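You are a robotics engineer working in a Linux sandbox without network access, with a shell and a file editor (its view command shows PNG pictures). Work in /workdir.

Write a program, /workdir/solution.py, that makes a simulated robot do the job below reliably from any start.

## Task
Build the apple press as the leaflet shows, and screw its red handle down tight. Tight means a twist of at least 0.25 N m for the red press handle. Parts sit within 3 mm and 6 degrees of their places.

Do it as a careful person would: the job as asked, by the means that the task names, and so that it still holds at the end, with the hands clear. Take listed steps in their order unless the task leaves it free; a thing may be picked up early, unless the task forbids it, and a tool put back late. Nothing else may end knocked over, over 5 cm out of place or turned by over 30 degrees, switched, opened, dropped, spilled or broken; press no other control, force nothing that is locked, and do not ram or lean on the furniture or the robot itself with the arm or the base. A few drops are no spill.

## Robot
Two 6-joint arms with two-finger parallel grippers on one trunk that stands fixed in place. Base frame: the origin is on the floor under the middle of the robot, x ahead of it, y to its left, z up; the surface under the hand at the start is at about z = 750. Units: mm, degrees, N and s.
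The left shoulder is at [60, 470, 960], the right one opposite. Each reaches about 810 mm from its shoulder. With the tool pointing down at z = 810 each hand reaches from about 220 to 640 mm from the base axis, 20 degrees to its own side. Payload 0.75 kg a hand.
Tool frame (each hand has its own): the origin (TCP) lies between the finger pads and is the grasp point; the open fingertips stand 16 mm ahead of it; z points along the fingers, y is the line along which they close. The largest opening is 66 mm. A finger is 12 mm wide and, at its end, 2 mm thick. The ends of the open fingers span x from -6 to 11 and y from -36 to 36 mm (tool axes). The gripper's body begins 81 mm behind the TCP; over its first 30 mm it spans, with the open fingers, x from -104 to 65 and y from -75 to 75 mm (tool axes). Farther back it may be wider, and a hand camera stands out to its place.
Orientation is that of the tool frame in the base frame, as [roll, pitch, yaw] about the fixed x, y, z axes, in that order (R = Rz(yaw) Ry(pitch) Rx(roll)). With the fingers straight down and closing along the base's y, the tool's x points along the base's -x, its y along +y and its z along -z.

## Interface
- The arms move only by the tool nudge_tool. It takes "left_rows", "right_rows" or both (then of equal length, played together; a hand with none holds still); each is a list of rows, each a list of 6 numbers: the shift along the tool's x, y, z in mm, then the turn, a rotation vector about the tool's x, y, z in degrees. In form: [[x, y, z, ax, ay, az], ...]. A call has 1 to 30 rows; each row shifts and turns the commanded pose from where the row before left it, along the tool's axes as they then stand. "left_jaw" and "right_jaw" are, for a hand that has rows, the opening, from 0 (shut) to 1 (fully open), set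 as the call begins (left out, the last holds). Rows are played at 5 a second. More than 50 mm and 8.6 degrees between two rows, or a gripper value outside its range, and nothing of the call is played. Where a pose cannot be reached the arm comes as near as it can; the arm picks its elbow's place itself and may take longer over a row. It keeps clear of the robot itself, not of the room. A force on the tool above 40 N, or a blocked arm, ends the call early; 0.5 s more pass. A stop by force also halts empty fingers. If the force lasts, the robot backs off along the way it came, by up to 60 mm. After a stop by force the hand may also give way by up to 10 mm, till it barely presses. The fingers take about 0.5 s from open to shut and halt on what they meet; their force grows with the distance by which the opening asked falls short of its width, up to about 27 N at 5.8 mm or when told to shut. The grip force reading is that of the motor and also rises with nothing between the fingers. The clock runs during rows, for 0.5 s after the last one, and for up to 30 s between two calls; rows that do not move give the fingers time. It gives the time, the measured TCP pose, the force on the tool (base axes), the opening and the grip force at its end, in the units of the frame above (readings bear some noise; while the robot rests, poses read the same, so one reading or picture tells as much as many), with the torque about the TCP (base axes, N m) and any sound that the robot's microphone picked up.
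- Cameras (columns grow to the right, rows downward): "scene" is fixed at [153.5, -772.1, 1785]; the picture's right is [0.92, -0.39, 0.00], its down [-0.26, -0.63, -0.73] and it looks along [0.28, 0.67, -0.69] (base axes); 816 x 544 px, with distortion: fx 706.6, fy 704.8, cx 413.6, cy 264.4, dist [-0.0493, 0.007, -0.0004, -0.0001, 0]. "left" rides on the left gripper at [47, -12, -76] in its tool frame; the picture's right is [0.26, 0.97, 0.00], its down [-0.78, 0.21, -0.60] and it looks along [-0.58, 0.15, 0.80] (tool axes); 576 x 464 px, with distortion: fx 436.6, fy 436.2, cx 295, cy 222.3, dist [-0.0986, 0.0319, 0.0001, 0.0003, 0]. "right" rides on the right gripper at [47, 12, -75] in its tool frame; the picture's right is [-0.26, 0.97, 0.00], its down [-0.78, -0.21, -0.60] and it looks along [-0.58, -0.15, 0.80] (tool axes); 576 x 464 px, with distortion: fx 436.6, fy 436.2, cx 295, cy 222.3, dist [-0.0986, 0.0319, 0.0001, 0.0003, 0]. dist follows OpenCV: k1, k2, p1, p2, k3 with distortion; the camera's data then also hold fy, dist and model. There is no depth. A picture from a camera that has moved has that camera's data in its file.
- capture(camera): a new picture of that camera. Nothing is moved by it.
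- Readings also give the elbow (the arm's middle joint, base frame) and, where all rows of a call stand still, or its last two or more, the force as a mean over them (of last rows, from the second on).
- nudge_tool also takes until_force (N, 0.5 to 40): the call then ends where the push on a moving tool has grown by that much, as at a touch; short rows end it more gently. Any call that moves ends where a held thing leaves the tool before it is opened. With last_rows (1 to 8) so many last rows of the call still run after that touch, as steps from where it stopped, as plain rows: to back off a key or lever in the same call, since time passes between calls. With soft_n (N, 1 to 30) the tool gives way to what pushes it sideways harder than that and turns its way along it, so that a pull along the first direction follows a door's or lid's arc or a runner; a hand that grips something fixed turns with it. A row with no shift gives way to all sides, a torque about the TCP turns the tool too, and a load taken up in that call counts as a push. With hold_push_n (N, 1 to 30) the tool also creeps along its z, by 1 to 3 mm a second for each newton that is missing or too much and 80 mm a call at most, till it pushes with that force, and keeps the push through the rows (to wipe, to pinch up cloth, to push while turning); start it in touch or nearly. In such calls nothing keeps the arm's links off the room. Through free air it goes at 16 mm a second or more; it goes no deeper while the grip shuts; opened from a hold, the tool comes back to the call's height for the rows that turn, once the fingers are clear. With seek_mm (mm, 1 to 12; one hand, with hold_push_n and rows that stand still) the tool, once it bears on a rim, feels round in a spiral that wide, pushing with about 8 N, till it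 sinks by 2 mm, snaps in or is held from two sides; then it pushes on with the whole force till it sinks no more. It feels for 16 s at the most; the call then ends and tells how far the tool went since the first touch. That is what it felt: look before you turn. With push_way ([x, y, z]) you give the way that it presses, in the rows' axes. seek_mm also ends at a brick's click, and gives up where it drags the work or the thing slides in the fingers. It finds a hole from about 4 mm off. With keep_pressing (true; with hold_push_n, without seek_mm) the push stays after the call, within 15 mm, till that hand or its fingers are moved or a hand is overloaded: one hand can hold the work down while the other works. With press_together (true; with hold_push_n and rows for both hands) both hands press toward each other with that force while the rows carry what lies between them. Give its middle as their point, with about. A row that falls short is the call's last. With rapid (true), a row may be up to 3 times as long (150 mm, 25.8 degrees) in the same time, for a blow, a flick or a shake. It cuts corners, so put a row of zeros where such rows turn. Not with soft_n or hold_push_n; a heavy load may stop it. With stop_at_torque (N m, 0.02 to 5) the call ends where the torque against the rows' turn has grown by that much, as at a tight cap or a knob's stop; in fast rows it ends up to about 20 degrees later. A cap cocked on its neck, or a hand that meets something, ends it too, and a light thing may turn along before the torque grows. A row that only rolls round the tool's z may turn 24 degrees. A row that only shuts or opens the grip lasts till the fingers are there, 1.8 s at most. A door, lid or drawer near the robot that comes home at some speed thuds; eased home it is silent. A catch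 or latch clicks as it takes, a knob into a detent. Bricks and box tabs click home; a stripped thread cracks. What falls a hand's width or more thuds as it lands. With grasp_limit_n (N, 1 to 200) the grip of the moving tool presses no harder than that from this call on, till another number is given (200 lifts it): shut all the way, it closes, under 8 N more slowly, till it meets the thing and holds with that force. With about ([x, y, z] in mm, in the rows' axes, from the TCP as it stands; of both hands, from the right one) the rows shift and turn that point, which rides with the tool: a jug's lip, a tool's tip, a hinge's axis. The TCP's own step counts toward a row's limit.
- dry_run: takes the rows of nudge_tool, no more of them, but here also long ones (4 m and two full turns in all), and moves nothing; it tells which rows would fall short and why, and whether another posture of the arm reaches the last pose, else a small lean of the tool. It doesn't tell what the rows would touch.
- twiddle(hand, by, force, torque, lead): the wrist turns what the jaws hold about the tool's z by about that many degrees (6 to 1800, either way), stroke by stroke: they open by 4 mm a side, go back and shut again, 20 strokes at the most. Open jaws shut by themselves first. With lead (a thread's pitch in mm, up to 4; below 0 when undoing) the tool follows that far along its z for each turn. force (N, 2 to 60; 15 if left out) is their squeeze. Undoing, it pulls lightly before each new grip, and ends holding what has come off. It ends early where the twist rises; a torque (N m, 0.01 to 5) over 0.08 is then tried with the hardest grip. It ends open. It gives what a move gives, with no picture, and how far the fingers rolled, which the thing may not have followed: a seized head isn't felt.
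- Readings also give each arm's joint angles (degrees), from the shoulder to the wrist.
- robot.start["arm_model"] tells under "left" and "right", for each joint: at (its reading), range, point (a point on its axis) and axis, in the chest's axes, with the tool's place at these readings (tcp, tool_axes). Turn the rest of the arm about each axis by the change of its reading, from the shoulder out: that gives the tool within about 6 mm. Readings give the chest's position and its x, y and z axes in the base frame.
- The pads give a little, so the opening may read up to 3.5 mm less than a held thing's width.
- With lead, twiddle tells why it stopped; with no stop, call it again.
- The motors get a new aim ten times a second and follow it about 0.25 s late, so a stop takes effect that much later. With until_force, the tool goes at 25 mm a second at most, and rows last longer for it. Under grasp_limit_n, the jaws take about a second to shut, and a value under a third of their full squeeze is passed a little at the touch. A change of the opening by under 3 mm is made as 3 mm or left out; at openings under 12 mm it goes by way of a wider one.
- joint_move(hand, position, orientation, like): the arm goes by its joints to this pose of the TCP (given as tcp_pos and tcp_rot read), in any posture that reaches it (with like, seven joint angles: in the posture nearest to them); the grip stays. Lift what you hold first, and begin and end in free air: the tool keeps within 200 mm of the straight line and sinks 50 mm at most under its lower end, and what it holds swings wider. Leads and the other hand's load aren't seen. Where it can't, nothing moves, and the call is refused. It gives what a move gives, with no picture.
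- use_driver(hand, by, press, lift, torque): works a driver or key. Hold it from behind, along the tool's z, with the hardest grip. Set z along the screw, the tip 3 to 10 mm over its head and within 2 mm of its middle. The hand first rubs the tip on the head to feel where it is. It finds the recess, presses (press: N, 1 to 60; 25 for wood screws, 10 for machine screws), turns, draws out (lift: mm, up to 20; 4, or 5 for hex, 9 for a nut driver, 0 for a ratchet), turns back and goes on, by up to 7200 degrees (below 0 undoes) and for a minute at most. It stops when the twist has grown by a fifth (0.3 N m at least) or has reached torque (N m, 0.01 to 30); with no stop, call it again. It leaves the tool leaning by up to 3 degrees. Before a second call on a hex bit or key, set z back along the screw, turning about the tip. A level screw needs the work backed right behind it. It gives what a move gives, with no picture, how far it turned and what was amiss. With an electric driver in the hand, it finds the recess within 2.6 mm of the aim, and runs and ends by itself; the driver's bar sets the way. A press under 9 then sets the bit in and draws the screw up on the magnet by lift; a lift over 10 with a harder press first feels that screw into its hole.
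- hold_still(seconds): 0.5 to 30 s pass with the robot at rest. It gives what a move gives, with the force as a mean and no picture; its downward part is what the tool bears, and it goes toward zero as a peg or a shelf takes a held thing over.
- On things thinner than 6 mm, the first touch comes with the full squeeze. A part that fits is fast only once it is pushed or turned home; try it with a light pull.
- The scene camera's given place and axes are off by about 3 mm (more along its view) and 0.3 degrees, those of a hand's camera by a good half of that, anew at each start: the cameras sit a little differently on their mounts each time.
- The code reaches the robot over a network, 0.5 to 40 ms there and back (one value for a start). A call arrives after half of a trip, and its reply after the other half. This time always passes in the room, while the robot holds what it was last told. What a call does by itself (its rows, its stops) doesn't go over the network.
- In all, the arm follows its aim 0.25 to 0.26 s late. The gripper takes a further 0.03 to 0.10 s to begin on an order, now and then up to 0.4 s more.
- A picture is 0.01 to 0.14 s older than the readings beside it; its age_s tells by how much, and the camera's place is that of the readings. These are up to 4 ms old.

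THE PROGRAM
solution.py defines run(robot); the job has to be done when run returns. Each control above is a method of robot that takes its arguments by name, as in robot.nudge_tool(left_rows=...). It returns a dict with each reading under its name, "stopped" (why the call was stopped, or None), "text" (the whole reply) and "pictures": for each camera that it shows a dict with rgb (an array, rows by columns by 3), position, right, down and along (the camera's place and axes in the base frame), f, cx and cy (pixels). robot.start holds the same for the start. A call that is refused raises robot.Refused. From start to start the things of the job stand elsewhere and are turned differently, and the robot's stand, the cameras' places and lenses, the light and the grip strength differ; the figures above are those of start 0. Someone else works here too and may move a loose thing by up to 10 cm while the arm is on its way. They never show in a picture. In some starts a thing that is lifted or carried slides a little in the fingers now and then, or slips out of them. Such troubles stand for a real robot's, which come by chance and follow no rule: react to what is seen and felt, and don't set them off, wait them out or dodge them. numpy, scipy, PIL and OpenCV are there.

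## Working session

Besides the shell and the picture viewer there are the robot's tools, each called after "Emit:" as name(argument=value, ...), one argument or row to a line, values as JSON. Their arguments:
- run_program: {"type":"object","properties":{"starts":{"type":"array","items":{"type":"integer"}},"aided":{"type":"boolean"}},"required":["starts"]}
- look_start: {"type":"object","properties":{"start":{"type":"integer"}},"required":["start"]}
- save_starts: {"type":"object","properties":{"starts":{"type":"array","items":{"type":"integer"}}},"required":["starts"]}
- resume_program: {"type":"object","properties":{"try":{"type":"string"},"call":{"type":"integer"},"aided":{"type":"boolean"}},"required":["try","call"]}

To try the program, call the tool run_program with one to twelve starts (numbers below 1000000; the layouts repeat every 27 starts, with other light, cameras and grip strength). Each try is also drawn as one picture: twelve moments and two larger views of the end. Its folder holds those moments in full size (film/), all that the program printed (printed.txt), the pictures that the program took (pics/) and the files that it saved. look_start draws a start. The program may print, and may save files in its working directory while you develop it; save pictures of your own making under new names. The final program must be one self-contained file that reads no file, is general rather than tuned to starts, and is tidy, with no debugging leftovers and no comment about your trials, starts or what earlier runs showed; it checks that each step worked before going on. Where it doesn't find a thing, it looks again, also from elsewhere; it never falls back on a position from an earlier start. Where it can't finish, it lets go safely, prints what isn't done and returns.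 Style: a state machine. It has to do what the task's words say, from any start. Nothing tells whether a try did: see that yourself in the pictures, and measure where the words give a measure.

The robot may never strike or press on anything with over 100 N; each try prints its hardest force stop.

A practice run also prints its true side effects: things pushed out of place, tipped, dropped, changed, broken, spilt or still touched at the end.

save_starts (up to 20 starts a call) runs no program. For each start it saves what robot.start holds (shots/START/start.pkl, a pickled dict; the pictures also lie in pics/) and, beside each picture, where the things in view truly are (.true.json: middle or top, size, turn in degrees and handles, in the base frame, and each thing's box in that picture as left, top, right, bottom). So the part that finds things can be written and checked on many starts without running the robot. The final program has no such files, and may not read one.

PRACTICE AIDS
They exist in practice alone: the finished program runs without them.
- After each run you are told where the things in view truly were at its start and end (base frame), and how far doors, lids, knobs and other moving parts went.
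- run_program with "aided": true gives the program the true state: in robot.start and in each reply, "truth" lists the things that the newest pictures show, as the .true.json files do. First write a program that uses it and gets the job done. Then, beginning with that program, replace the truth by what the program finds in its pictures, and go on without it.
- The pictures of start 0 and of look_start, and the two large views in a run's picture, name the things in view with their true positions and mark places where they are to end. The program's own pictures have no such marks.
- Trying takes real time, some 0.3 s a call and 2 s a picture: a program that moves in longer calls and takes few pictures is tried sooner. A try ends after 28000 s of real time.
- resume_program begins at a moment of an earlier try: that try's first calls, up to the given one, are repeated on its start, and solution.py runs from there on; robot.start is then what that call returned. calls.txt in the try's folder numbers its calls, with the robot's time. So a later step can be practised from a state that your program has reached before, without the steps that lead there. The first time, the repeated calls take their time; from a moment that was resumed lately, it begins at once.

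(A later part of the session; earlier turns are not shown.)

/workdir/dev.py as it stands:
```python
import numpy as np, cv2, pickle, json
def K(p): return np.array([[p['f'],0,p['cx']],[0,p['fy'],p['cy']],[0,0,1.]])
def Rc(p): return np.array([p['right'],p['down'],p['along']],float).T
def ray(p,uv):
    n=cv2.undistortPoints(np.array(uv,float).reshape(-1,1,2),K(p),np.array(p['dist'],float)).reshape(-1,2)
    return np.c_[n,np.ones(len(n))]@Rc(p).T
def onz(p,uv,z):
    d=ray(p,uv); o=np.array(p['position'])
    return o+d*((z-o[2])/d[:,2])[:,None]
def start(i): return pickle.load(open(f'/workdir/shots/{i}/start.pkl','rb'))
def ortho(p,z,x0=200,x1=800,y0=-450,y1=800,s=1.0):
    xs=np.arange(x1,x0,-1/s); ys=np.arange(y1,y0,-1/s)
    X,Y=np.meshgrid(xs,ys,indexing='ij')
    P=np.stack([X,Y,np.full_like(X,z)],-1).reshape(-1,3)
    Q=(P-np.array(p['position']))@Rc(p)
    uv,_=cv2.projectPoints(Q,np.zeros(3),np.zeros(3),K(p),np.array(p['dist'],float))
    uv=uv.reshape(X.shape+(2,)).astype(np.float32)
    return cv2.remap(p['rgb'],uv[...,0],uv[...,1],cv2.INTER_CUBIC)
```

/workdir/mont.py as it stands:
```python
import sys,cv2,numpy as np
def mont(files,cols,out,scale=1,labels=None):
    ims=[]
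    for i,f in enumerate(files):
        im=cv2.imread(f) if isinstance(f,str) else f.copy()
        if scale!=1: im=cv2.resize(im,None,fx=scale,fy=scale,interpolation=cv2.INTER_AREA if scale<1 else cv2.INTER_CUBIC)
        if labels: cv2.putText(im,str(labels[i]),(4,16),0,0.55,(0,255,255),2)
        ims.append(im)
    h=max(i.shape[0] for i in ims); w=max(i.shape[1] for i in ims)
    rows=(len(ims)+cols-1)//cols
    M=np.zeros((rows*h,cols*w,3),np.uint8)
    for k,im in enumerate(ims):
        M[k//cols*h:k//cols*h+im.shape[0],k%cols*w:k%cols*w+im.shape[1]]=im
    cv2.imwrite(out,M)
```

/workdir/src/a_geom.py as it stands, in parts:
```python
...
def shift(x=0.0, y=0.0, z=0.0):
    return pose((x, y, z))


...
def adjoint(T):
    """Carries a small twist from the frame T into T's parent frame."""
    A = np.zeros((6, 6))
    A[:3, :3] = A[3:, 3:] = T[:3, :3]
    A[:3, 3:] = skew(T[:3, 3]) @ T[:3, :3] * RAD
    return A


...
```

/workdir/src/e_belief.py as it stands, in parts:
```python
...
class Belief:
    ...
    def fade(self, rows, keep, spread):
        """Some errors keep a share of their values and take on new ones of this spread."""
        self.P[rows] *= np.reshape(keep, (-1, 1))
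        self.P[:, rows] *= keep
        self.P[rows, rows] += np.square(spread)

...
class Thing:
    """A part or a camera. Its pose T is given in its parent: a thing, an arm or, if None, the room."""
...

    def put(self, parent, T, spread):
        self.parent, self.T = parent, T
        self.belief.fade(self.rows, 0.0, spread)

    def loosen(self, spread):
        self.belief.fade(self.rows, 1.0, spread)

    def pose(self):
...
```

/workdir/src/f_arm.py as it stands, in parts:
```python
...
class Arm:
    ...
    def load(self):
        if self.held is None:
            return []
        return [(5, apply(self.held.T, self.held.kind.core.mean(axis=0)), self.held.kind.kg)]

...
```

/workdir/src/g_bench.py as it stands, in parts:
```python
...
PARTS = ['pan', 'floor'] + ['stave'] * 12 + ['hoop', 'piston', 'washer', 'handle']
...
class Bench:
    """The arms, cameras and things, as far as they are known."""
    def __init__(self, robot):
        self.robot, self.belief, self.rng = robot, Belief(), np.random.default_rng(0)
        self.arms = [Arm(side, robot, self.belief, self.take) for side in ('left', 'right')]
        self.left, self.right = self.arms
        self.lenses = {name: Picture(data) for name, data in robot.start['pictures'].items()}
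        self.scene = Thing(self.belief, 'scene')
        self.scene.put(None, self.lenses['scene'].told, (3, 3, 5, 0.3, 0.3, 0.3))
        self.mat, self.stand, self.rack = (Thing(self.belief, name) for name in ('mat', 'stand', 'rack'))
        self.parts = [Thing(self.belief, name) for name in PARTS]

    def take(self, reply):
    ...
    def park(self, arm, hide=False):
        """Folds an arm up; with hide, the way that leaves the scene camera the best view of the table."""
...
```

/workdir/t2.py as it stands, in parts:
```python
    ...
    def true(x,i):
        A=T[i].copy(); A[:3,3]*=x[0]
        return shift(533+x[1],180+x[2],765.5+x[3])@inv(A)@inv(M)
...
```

```bash
cd /workdir && export OMP_NUM_THREADS=1 OPENBLAS_NUM_THREADS=1 && (python3 t16.py $(seq 3 14) > v/plan1.txt 2>&1 &) ; (OMP_NUM_THREADS=1 OPENBLAS_NUM_THREADS=1 python3 t16.py $(seq 15 26) > v/plan2.txt 2>&1 &) ; ls runs/004_start0/pics runs/005_start0/pics | head -60; cat runs/004_start0/printed.txt | tail -30; cat shots/0/pics/000_scene.true.json | head -c 2500
```

```text
runs/004_start0/pics:
000_left.json
000_left.png
000_right.json
000_right.png
000_scene.json
000_scene.png
011_right.json
011_right.png
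013_right.json
013_right.png
015_right.json
015_right.png
018_right.json
018_right.png
020_right.json
020_right.png
022_right.json
022_right.png
024_right.json
024_right.png

runs/005_start0/pics:
000_left.json
000_left.png
000_right.json
000_right.png
000_scene.json
000_scene.png
002_right.json
002_right.png
005_right.json
005_right.png
008_right.json
008_right.png
010_right.json
010_right.png
012_right.json
012_right.png
015_right.json
015_right.png
017_right.json
017_right.png
019_right.json
019_right.png
021_right.json
021_right.png
024_left.json
024_left.png
026_left.json
026_left.png
028_left.json
028_left.png
031_left.json
031_left.png
033_left.json
033_left.png
035_left.json
035_left.png
038_left.json
left_elbow: [111.3, 448.1, 1261.2]
right_tcp_pos: [384.9, -32.1, 1023.2]
right_tcp_rot: [-179.9, -0.2, 179.5]
right_wrist_force: [-0.6, -1.7, -0.3]
right_wrist_torque: [0.08, -0.01, -0.02]
right_gripper_width: 65.9
right_grip_force: 0.1
right_joint angles: [53.4, 52.0, 0.0, 13.4, 0.1, 114.8, 53.9]
right_elbow: [223.0, -250.9, 1097.9]
right hand out of reach, approached as far as the arm can: row 2 (row 2: the arm is stretched; short by 16.0 mm and 0.0 degrees)
right joints allow a turn about the tool's z of: [120.0, -220.0]
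chest position: [-0.0, -0.2, 959.9]
chest axes: [[1.0, 0.0, 0.0], [0.0, 1.0, 0.0], [0.0, 0.0, 1.0]]
{'stopped': None, 't': 1.0, 'left_tcp_pos': [384.2, 329.7, 1070.5], 'left_tcp_rot': [179.7, -0.7, 179.9], 'left_wrist_force': [-1.2, 1.1, -0.5], 'left_wrist_torque': [-0.01, -0.02, 0.01], 'left_gripper_width': 65.9, 'left_grip_force': 0.2, 'left_joint angles': [23.4, -0.7, 0.0, 88.9, 0.1, 92.6, 23.2], 'left_elbow': [111.3, 448.1, 1261.2], 'right_tcp_pos': [384.9, -32.1, 1023.2], 'right_tcp_rot': [-179.9, -0.2, 179.5], 'right_wrist_force': [-0.6, -1.7, -0.3], 'right_wrist_torque': [0.08, -0.01, -0.02], 'right_gripper_width': 65.9, 'right_grip_force': 0.1, 'right_joint angles': [53.4, 52.0, 0.0, 13.4, 0.1, 114.8, 53.9], 'right_elbow': [223.0, -250.9, 1097.9], 'right hand out of reach, approached as far as the arm can': 'row 2 (row 2: the arm is stretched; short by 16.0 mm and 0.0 degrees)', "right joints allow a turn about the tool's z of": [120.0, -220.0], 'chest position': [-0.0, -0.2, 959.9], 'chest axes': [[1.0, 0.0, 0.0], [0.0, 1.0, 0.0], [0.0, 0.0, 1.0]]}
right t 1.7 cmd [ 400.  -30. 1020.] err [-15.8  -1.8   3. ] [-0.1  0.1 -0.3] F [-1.0, -0.8, 0.4] None []
right t 2.4 cmd [ 400.  -30. 1020.] err [-15.8  -1.8   3. ] [-0.1  0.1 -0.3] F [-0.7, -1.2, 0.8] None []
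right t 3.2 cmd [ 400.  -30. 1020.] err [-15.7  -1.7   3. ] [-0.1  0.1 -0.3] F [-1.3, -1.7, 0.3] None []
right t 3.9 cmd [ 400.  -30. 1050.] err [-15.7  -1.7 -27. ] [-0.1  0.1 -0.3] F [0.2, -0.6, 0.8] None []
right t 4.8 cmd [ 400.  -30. 1020.] err [-15.   -0.6 -38.5] [-1.1   0.8  -0.29] F [5.8, 7.6, 1.5] None []
right t 5.7 cmd [ 450.  -30. 1020.] err [-41.7  -3.3 -26. ] [-0.   0.  -0.3] F [-1.8, -2.4, -0.2] None []
right t 6.7 cmd [ 400.  -30. 1020.] err [-42.3  -1.1 -38.4] [-0.9   0.7   0.21] F [5.3, 7.5, 1.4] None []
right t 7.8 cmd [ 540.  -30. 1030.] err [-105.2   -3.7  -31.5] [ 0.01  7.   -0.1 ] F [-1.6, -2.0, -0.2] None []
right t 9.2 cmd [ 620. -110. 1010.] err [-105.6   -4.6  -54.8] [-0.47  7.9  -0.34] F [7.6, 6.3, 1.3] None []
right t 10.2 cmd [ 620.  -20. 1010.] err [-108.9  -48.1  -40.9] [0.17 6.8  0.46] F [-2.0, -2.2, 0.1] None []
right t 11.0 cmd [ 600.   40. 1010.] err [ -88.6 -108.   -45.8] [-0.02  7.    0.3 ] F [1.8, 1.8, 1.0] None []
right t 12.4 cmd [620. -20. 930.] err [ -99.6 -108.   -56.4] [-0.68  7.7  -0.1 ] F [6.4, 5.0, -1.3] None []
right t 13.6 cmd [ 620. -110.  930.] err [ -98.3 -107.6  -55.1] [-0.19  7.6  -0.16] F [5.5, 3.1, -1.6] None []
right t 15.4 cmd [600.  40. 930.] err [-100.9 -106.7  -41.5] [0.17 6.8  0.46] F [-4.1, -4.5, -0.1] None []
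taken ['stopped', 'text', 'taken', 'pictures']
right t 17.7 cmd [ 450. -130. 1050.] err [ -80.3 -106.3  -31.3] [-0.11  6.6   0.21] F [3.8, 2.2, 2.1] None []
{"time_s": 0.0, "things": [{"name": "steel juice pan", "centre": [638.0, 454.0, 772.0], "size": [160.0, 188.0, 20.0], "yaw": 136.0, "tilt": 0, "foot_top_z": [762.0, 782.0], "box": [367, 169, 436, 220]}, {"name": "black slotted floor", "centre": [373.0, 553.0, 777.0], "size": [132.0, 132.0, 30.0], "yaw": 38.0, "tilt": 0, "foot_top_z": [762.0, 792.0], "box": [254, 178, 310, 218]}, {"name": "beech stave", "centre": [363.0, 27.0, 807.0], "size": [8.0, 20.0, 90.0], "yaw": 0.0, "tilt": 0, "foot_top_z": [762.0, 852.0], "box": [344, 329, 354, 364]}, {"name": "beech stave", "centre": [363.0, -18.0, 807.0], "size": [8.0, 20.0, 90.0], "yaw": 0.0, "tilt": 0, "foot_top_z": [762.0, 852.0], "box": [353, 347, 362, 382]}, {"name": "beech stave", "centre": [363.0, -63.0, 807.0], "size": [8.0, 20.0, 90.0], "yaw": 0.0, "tilt": 0, "foot_top_z": [762.0, 852.0], "box": [361, 366, 371, 402]}, {"name": "beech stave", "centre": [363.0, -108.0, 807.0], "size": [8.0, 20.0, 90.0], "yaw": 0.0, "tilt": 0, "foot_top_z": [762.0, 852.0], "box": [370, 386, 381, 423]}, {"name": "beech stave", "centre": [363.0, -153.0, 807.0], "size": [8.0, 20.0, 90.0], "yaw": 0.0, "tilt": 0, "foot_top_z": [762.0, 852.0], "box": [380, 407, 390, 444]}, {"name": "beech stave", "centre": [363.0, -198.0, 807.0], "size": [8.0, 20.0, 90.0], "yaw": 0.0, "tilt": 0, "foot_top_z": [762.0, 852.0], "box": [390, 430, 400, 466]}, {"name": "beech stave", "centre": [418.0, 27.0, 807.0], "size": [8.0, 20.0, 90.0], "yaw": 0.0, "tilt": 0, "foot_top_z": [762.0, 852.0], "box": [374, 320, 383, 356]}, {"name": "beech stave", "centre": [418.0, -18.0, 807.0], "size": [8.0, 20.0, 90.0], "yaw": 0.0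, "tilt": 0, "foot_top_z": [762.0, 852.0], "box": [382, 338, 392, 373]}, {"name": "beech stave", "centre": [418.0, -63.0, 807.0], "size": [8.0, 20.0, 90.0], "yaw": 0.0, "tilt": 0, "foot_top_z": [762.0, 852.0], "box": [392, 356, 401, 393]}, {"name": "beech stave", "centre": [418.0, -108.0, 807.0], "size": [8.0, 20.0, 90.0], "yaw": 0.0, "tilt": 0, "foot_top_z": [762.0, 852.0], "box": [402, 376, 411, 412]}, {"name": "beech stave", "centre": [418.0, -153.0, 807.0], "size": [8.0, 20.0, 90.0], "yaw": 0.0, "tilt": 0, "foot_top_z": [762.0, 852.0], "box": [412, 397, 421, 433]}, {"name": "beech stave", "centre": [418.0, -198.0, 807.0], "size": [8.0, 20.0, 90.0], "yaw": 0.0, "tilt": 0, "foot_top_z": [762.0, 852.0], "box": [422, 418, 432, 455]}, {"name": "steel hoop", "centre": [572.0, -34.0, 771.0], "size": [124.0, 124.0, 19.0], "yaw": 60.0, "tilt": 0, 
```

```bash
cd /workdir && python3 -c "
from mont import mont
import glob
f=sorted(glob.glob('runs/005_start0/pics/*_right.png'))[1:10]
print(f)
mont(f,3,'v/a.png',1.0)
"
```

```text
['runs/005_start0/pics/002_right.png', 'runs/005_start0/pics/005_right.png', 'runs/005_start0/pics/008_right.png', 'runs/005_start0/pics/010_right.png', 'runs/005_start0/pics/012_right.png', 'runs/005_start0/pics/015_right.png', 'runs/005_start0/pics/017_right.png', 'runs/005_start0/pics/019_right.png', 'runs/005_start0/pics/021_right.png']
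```

View /workdir/v/a.png

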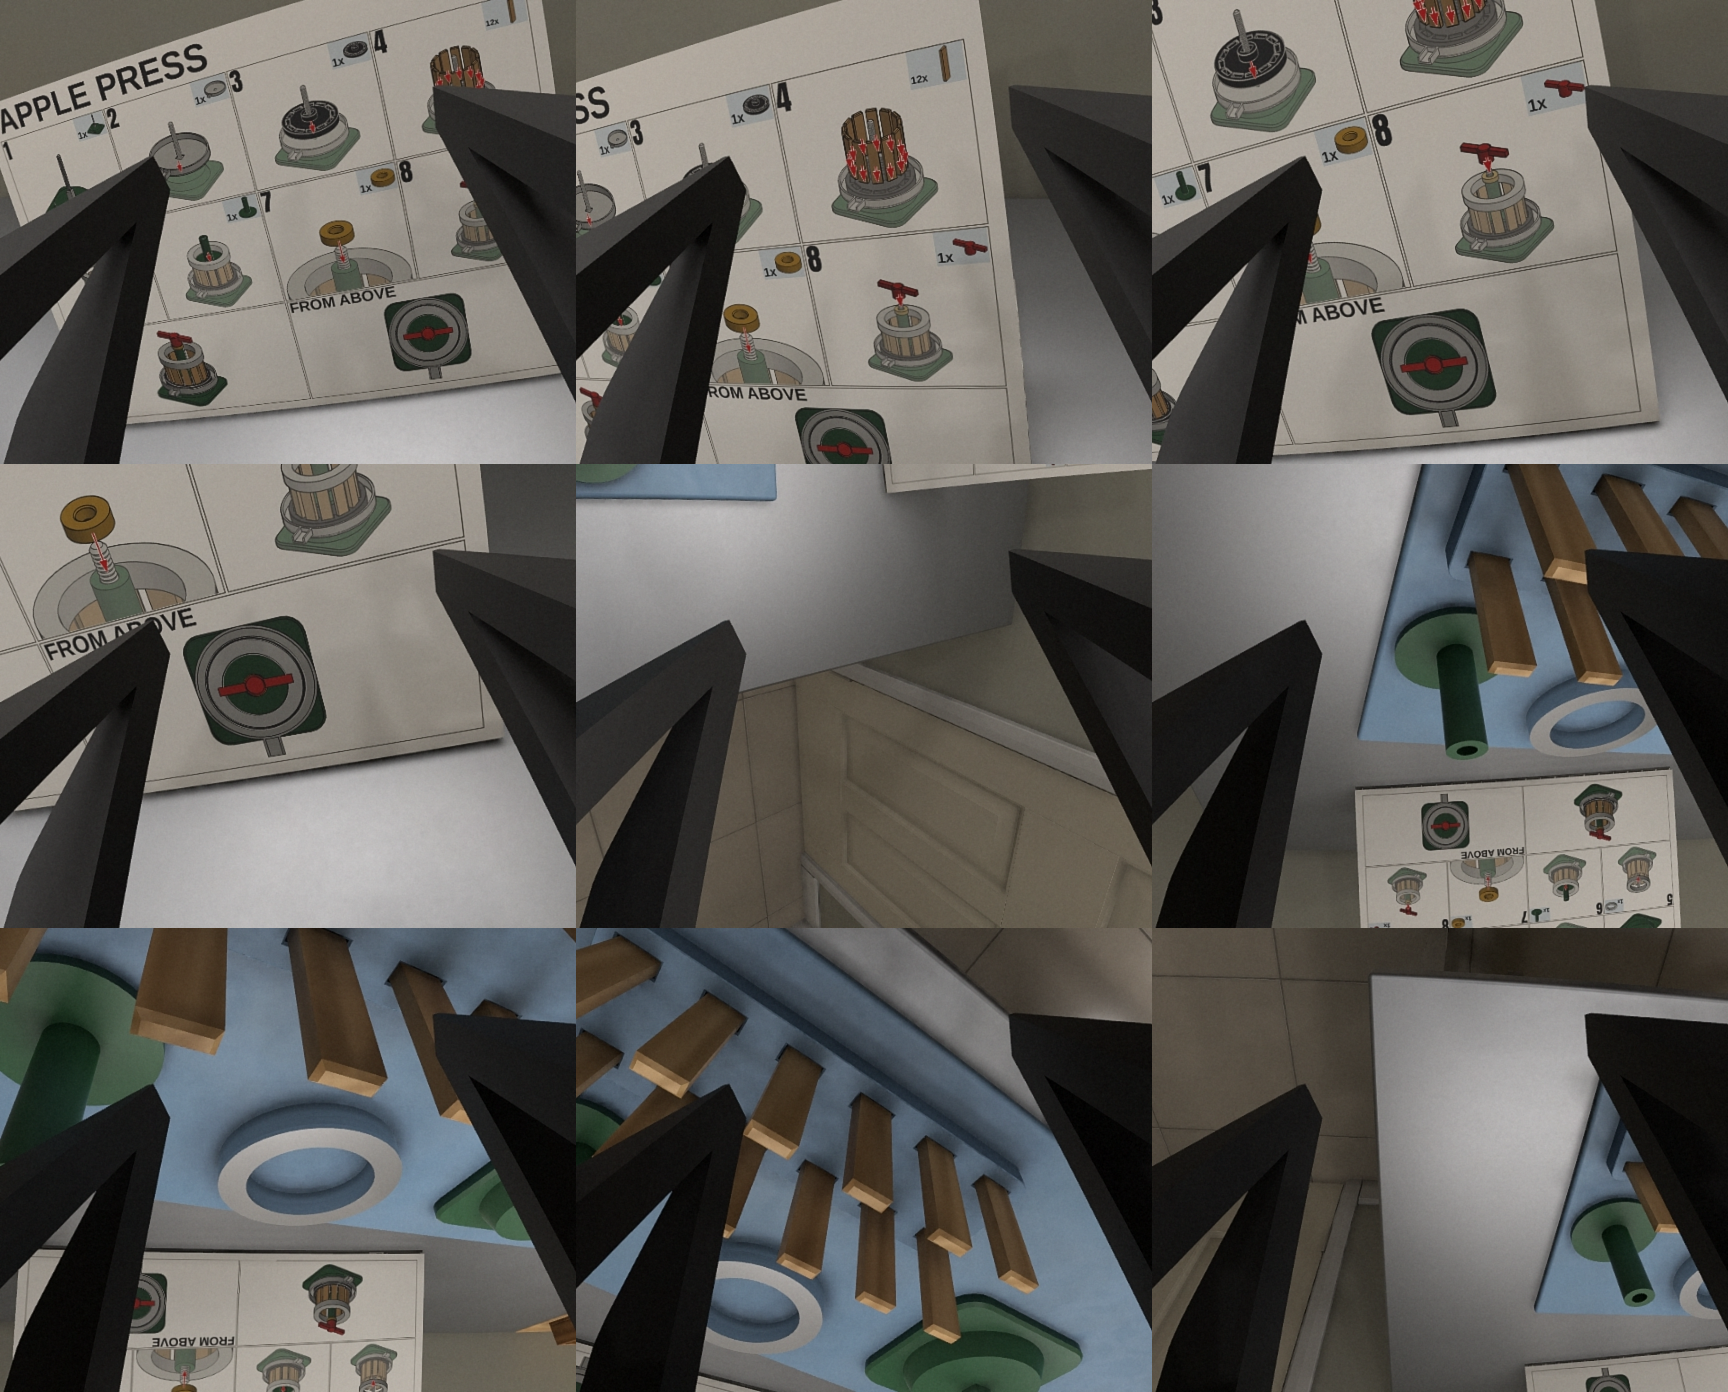

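```bash
cd /workdir && head -12 runs/005_start0/calls.txt | cut -c1-260; cat dev.py mont.py; python3 - <<'E'
from dev import start
import json,numpy as np
for i in range(0,40,3):
    s=start(i); tr=json.load(open(f'shots/{i}/pics/000_scene.true.json'))['things']
    print(i,s['chest position'],s['chest axes'][0],sorted(set(t['foot_top_z'][0] for t in tr)),s['left_tcp_pos'],s['right_tcp_pos'])
E
cat v/plan1.txt v/plan2.txt
```

```text
1 3.0 s joint_move
2 3.1 s capture
3 9.1 s joint_move
4 9.1 s capture
5 15.7 s joint_move
6 15.7 s capture
7 16.8 s joint_move
8 16.9 s capture
9 20.0 s joint_move
10 20.1 s capture
11 21.8 s joint_move
12 21.9 s capture
import numpy as np, cv2, pickle, json
def K(p): return np.array([[p['f'],0,p['cx']],[0,p['fy'],p['cy']],[0,0,1.]])
def Rc(p): return np.array([p['right'],p['down'],p['along']],float).T
def ray(p,uv):
    n=cv2.undistortPoints(np.array(uv,float).reshape(-1,1,2),K(p),np.array(p['dist'],float)).reshape(-1,2)
    return np.c_[n,np.ones(len(n))]@Rc(p).T
def onz(p,uv,z):
    d=ray(p,uv); o=np.array(p['position'])
    return o+d*((z-o[2])/d[:,2])[:,None]
def start(i): return pickle.load(open(f'/workdir/shots/{i}/start.pkl','rb'))
def ortho(p,z,x0=200,x1=800,y0=-450,y1=800,s=1.0):
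    xs=np.arange(x1,x0,-1/s); ys=np.arange(y1,y0,-1/s)
    X,Y=np.meshgrid(xs,ys,indexing='ij')
    P=np.stack([X,Y,np.full_like(X,z)],-1).reshape(-1,3)
    Q=(P-np.array(p['position']))@Rc(p)
    uv,_=cv2.projectPoints(Q,np.zeros(3),np.zeros(3),K(p),np.array(p['dist'],float))
    uv=uv.reshape(X.shape+(2,)).astype(np.float32)
    return cv2.remap(p['rgb'],uv[...,0],uv[...,1],cv2.INTER_CUBIC)
import sys,cv2,numpy as np
def mont(files,cols,out,scale=1,labels=None):
    ims=[]
    for i,f in enumerate(files):
        im=cv2.imread(f) if isinstance(f,str) else f.copy()
        if scale!=1: im=cv2.resize(im,None,fx=scale,fy=scale,interpolation=cv2.INTER_AREA if scale<1 else cv2.INTER_CUBIC)
        if labels: cv2.putText(im,str(labels[i]),(4,16),0,0.55,(0,255,255),2)
        ims.append(im)
    h=max(i.shape[0] for i in ims); w=max(i.shape[1] for i in ims)
    rows=(len(ims)+cols-1)//cols
    M=np.zeros((rows*h,cols*w,3),np.uint8)
    for k,im in enumerate(ims):
        M[k//cols*h:k//cols*h+im.shape[0],k%cols*w:k%cols*w+im.shape[1]]=im
    cv2.imwrite(out,M)
0 [-0.0, -0.2, 959.9] [1.0, 0.0, 0.0] [762.0] [384.2, 329.7, 1070.4] [351.5, -27.9, 1020.3]
3 [0.1, 0.1, 960.0] [1.0, 0.0, 0.0] [762.0] [375.5, 183.0, 1008.6] [329.2, -125.3, 981.7]
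6 [-0.1, -0.0, 960.0] [1.0, 0.0004, 0.0] [762.0] [334.2, 251.1, 1100.1] [335.1, -107.7, 981.7]
9 [-0.0, 0.0, 960.0] [1.0, 0.0004, 0.0] [762.0] [344.2, 237.3, 1068.9] [352.2, -3.9, 979.9]
12 [0.0, -0.1, 960.0] [1.0, 0.0, 0.0] [762.0] [369.1, 305.0, 1027.5] [349.4, -41.5, 1009.5]
15 [-0.1, 0.1, 959.9] [1.0, 0.0004, 0.0] [747.0, 762.0] [334.7, 248.9, 1045.1] [346.7, -63.9, 1008.8]
18 [-0.0, 0.1, 960.2] [1.0, 0.0, 0.0] [762.0] [386.7, 282.4, 1054.3] [277.0, -78.1, 1063.6]
21 [-0.3, 0.0, 960.0] [1.0, 0.0004, 0.0] [762.0] [368.1, 195.7, 1008.1] [346.6, -63.7, 1013.0]
24 [0.0, 0.1, 960.0] [1.0, 0.0004, 0.0] [762.0] [329.9, 257.1, 1064.5] [348.7, -54.0, 1009.2]
27 [0.0, 0.0, 960.0] [1.0, 0.0, 0.0] [762.0] [377.0, 311.6, 1089.1] [287.2, -20.9, 1063.5]
30 [-0.2, 0.2, 960.0] [1.0, 0.0, 0.0] [762.0] [320.0, 150.6, 1031.2] [263.1, -119.3, 1081.7]
33 [-0.1, 0.1, 959.9] [1.0, 0.0, 0.0] [762.0] [401.2, 259.0, 1036.4] [276.4, -81.6, 1053.7]
36 [-0.1, -0.1, 960.0] [1.0, 0.0, 0.0] [762.0] [360.6, 315.7, 1054.2] [352.2, -11.4, 979.8]
39 [0.0, 0.0, 960.1] [1.0, 0.0, 0.0] [762.0] [368.5, 274.5, 1059.6] [342.5, -80.3, 1033.7]
3 [483.  80.] pa52:5.7 fl46:6.1 ste32:4.5 !!stave st32:4.5 st32:4.5 st22:5.9 st42:4.0 R>st0:4.5 st12:7.0 R>st0:4.5 st12:6.9 st52:2.6 R>st0:4.4 st12:6.9 R>st0:4.4 st12:6.9 R>st0:3.8 st12:6.3 R>ho0:-0.3 ho22:2.2 R>pi0:4.2 pi22:6.7 wa12:4.0 ha12:7.4 54
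4 [533. 230.] pa52:5.6 fl46:6.2 ste12:6.3 st22:5.7 st22:5.8 st12:6.9 st12:6.9 st12:7.0 st12:7.0 st22:5.8 st22:5.3 st42:3.7 st42:3.7 R>st0:4.4 st0:6.8 ho22:2.9 R>pi22:4.3 pi22:6.7 wa0:4.7 ha0:8.3 23
5 [533. 181.] pa52:4.4 fl46:5.8 ste32:4.6 st42:3.8 st32:4.4 st12:6.8 st12:6.8 st22:5.3 st32:4.8 st42:3.5 st42:3.4 R>st0:5.8 st0:8.2 R>st0:5.3 st0:7.9 R>st22:4.4 st0:6.9 R>ho22:-3.5 ho22:4.0 R>pi32:4.8 pi12:7.5 wa0:4.1 ha12:7.3 41
6 [533. 181.] pa52:5.3 fl46:6.0 ste32:4.6 st42:3.8 st32:4.4 st12:6.8 st12:6.8 st22:5.3 st32:4.8 st42:3.5 st42:3.4 R>st0:5.8 st0:8.2 R>st0:5.3 st0:7.9 R>st22:4.4 st0:6.9 !!hoop R>pi32:4.5 pi12:7.5 wa0:4.1 ha12:7.3 39
15 [583. 131.] L>pa12:3.0 pa52:5.5 fl46:6.1 ste52:0.3 !!stave !!stave st42:3.9 st32:4.5 st42:4.0 st42:3.2 R>st0:3.3 st22:5.9 R>st0:3.4 st22:5.8 R>st0:3.2 st22:5.7 R>st0:3.3 st22:5.8 !!stave !!hoop R>pi22:3.7 pi32:6.1 wa22:3.5 ha22:6.9 41
16 [533.  80.] pa52:5.4 fl46:6.0 ste32:3.0 !!stave st52:2.7 st42:3.9 st42:3.2 st42:3.1 R>st0:3.5 st22:5.9 R>st0:3.5 st22:5.9 R>st0:3.4 st22:5.9 R>st0:3.3 st22:5.9 R>st0:3.3 st22:5.7 R>st0:1.8 st22:4.3 !!hoop R>pi0:3.8 pi32:6.3 wa22:3.5 ha22:7.0 38
17 [533.  80.] L>pa0:2.4 pa42:5.0 fl46:6.0 ste32:2.9 !!stave st52:2.6 st42:3.9 st42:3.1 st42:3.1 R>st0:3.5 st22:6.0 R>st0:3.5 st22:5.9 R>st0:3.4 st22:5.9 R>st0:3.3 st22:5.9 R>st0:3.3 st22:5.8 R>st0:1.8 st22:4.2 !!hoop R>pi0:3.9 pi32:6.3 wa22:3.5 ha22:4.7 41
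18 [483. 130.] pa52:5.3 fl46:6.0 ste32:4.5 st42:3.8 st22:5.9 st12:6.9 st12:7.0 st32:4.7 st32:4.2 R>st0:5.8 st0:8.3 st42:2.9 R>st0:5.7 st0:8.3 R>st0:5.3 st0:7.8 R>st0:4.4 st0:6.9 ho22:2.3 R>pi12:5.0 pi12:7.5 wa0:4.7 ha0:8.3 38
```

```bash
cd /workdir && python3 - <<'E'
s=open('src/e_belief.py').read()
s=s.replace('''    def put(self, parent, T, spread):
        self.parent, self.T = parent, T
        self.belief.fade(self.rows, 0.0, spread)

    def loosen(self, spread):
        self.belief.fade(self.rows, 1.0, spread)
''','''    def put(self, parent, T, spread, frame=np.eye(4)):
        self.parent, self.T = parent, T
        self.belief.fade(self.rows, 0.0, 0.0)
        self.loosen(spread, frame)

    def loosen(self, spread, frame=np.eye(4)):
        """Adds to the doubt about the pose; spread is meant in a frame that is given in the thing's own."""
        root = adjoint(frame) * spread
        self.belief.P[np.ix_(self.rows, self.rows)] += root @ root.T
''')
open('src/e_belief.py','w').write(s)

s=open('src/g_bench.py').read()
s=s.replace('''        self.mat, self.stand, self.rack = (Thing(self.belief, name) for name in ('mat', 'stand', 'rack'))
        self.parts = [Thing(self.belief, name) for name in PARTS]
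''','''        self.top, self.mat, self.stand, self.rack = (Thing(self.belief, name) for name in ('top', 'mat', 'stand', 'rack'))
        self.top.put(None, shift(z=TABLE + MAT), (0, 0, 3, 0.05, 0.05, 0))
        self.parts = [Thing(self.belief, name) for name in PARTS]
        self.pan, self.floor, *self.staves, self.hoop, self.piston, self.washer, self.handle = self.parts
''')
open('src/g_bench.py','w').write(s)
E
cat > build.py <<'E'
"""python3 build.py [dev [KEY=VALUE ...]]: joins src/*.py into solution.py"""
import glob,sys
s=''.join(open(f).read() for f in sorted(glob.glob('/workdir/src/*.py')))
if len(sys.argv)>1:
    opts=dict(a.split('=',1) for a in sys.argv[2:])
    s+=f'\n\nOPTS = {opts!r}\n'+open('/workdir/devtail.py').read()
open('/workdir/solution.py','w').write(s)
compile(s,'solution.py','exec'); print(len(s.splitlines()),'lines')
E
cat > src/z_run.py <<'E'


def run(robot):
    pass
E
cat > devtail.py <<'E'
import pickle
def run(robot):
    b=Bench(robot)
    for arm in b.arms:
        b.park(arm,hide=True)
        print(arm.side,arm.q.round(1),arm.read.round(1))
    pic=robot.capture(camera='scene')
    pickle.dump(dict(pic=pic['pictures']['scene'],truth=pic.get('truth'),q=[a.q for a in b.arms]),open('park.pkl','wb'))
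E
python3 build.py dev; cat v/plan1.txt v/plan2.txt | grep -n '!!' | cut -c1-20
```

```text
1290 lines
1:3 [483.  80.] pa52
4:6 [533. 181.] pa52
5:7 [583. 230.] pa52
7:15 [583. 131.] L>p
8:16 [533.  80.] pa5
9:17 [533.  80.] L>p
12:20 [533. 130.] pa
```

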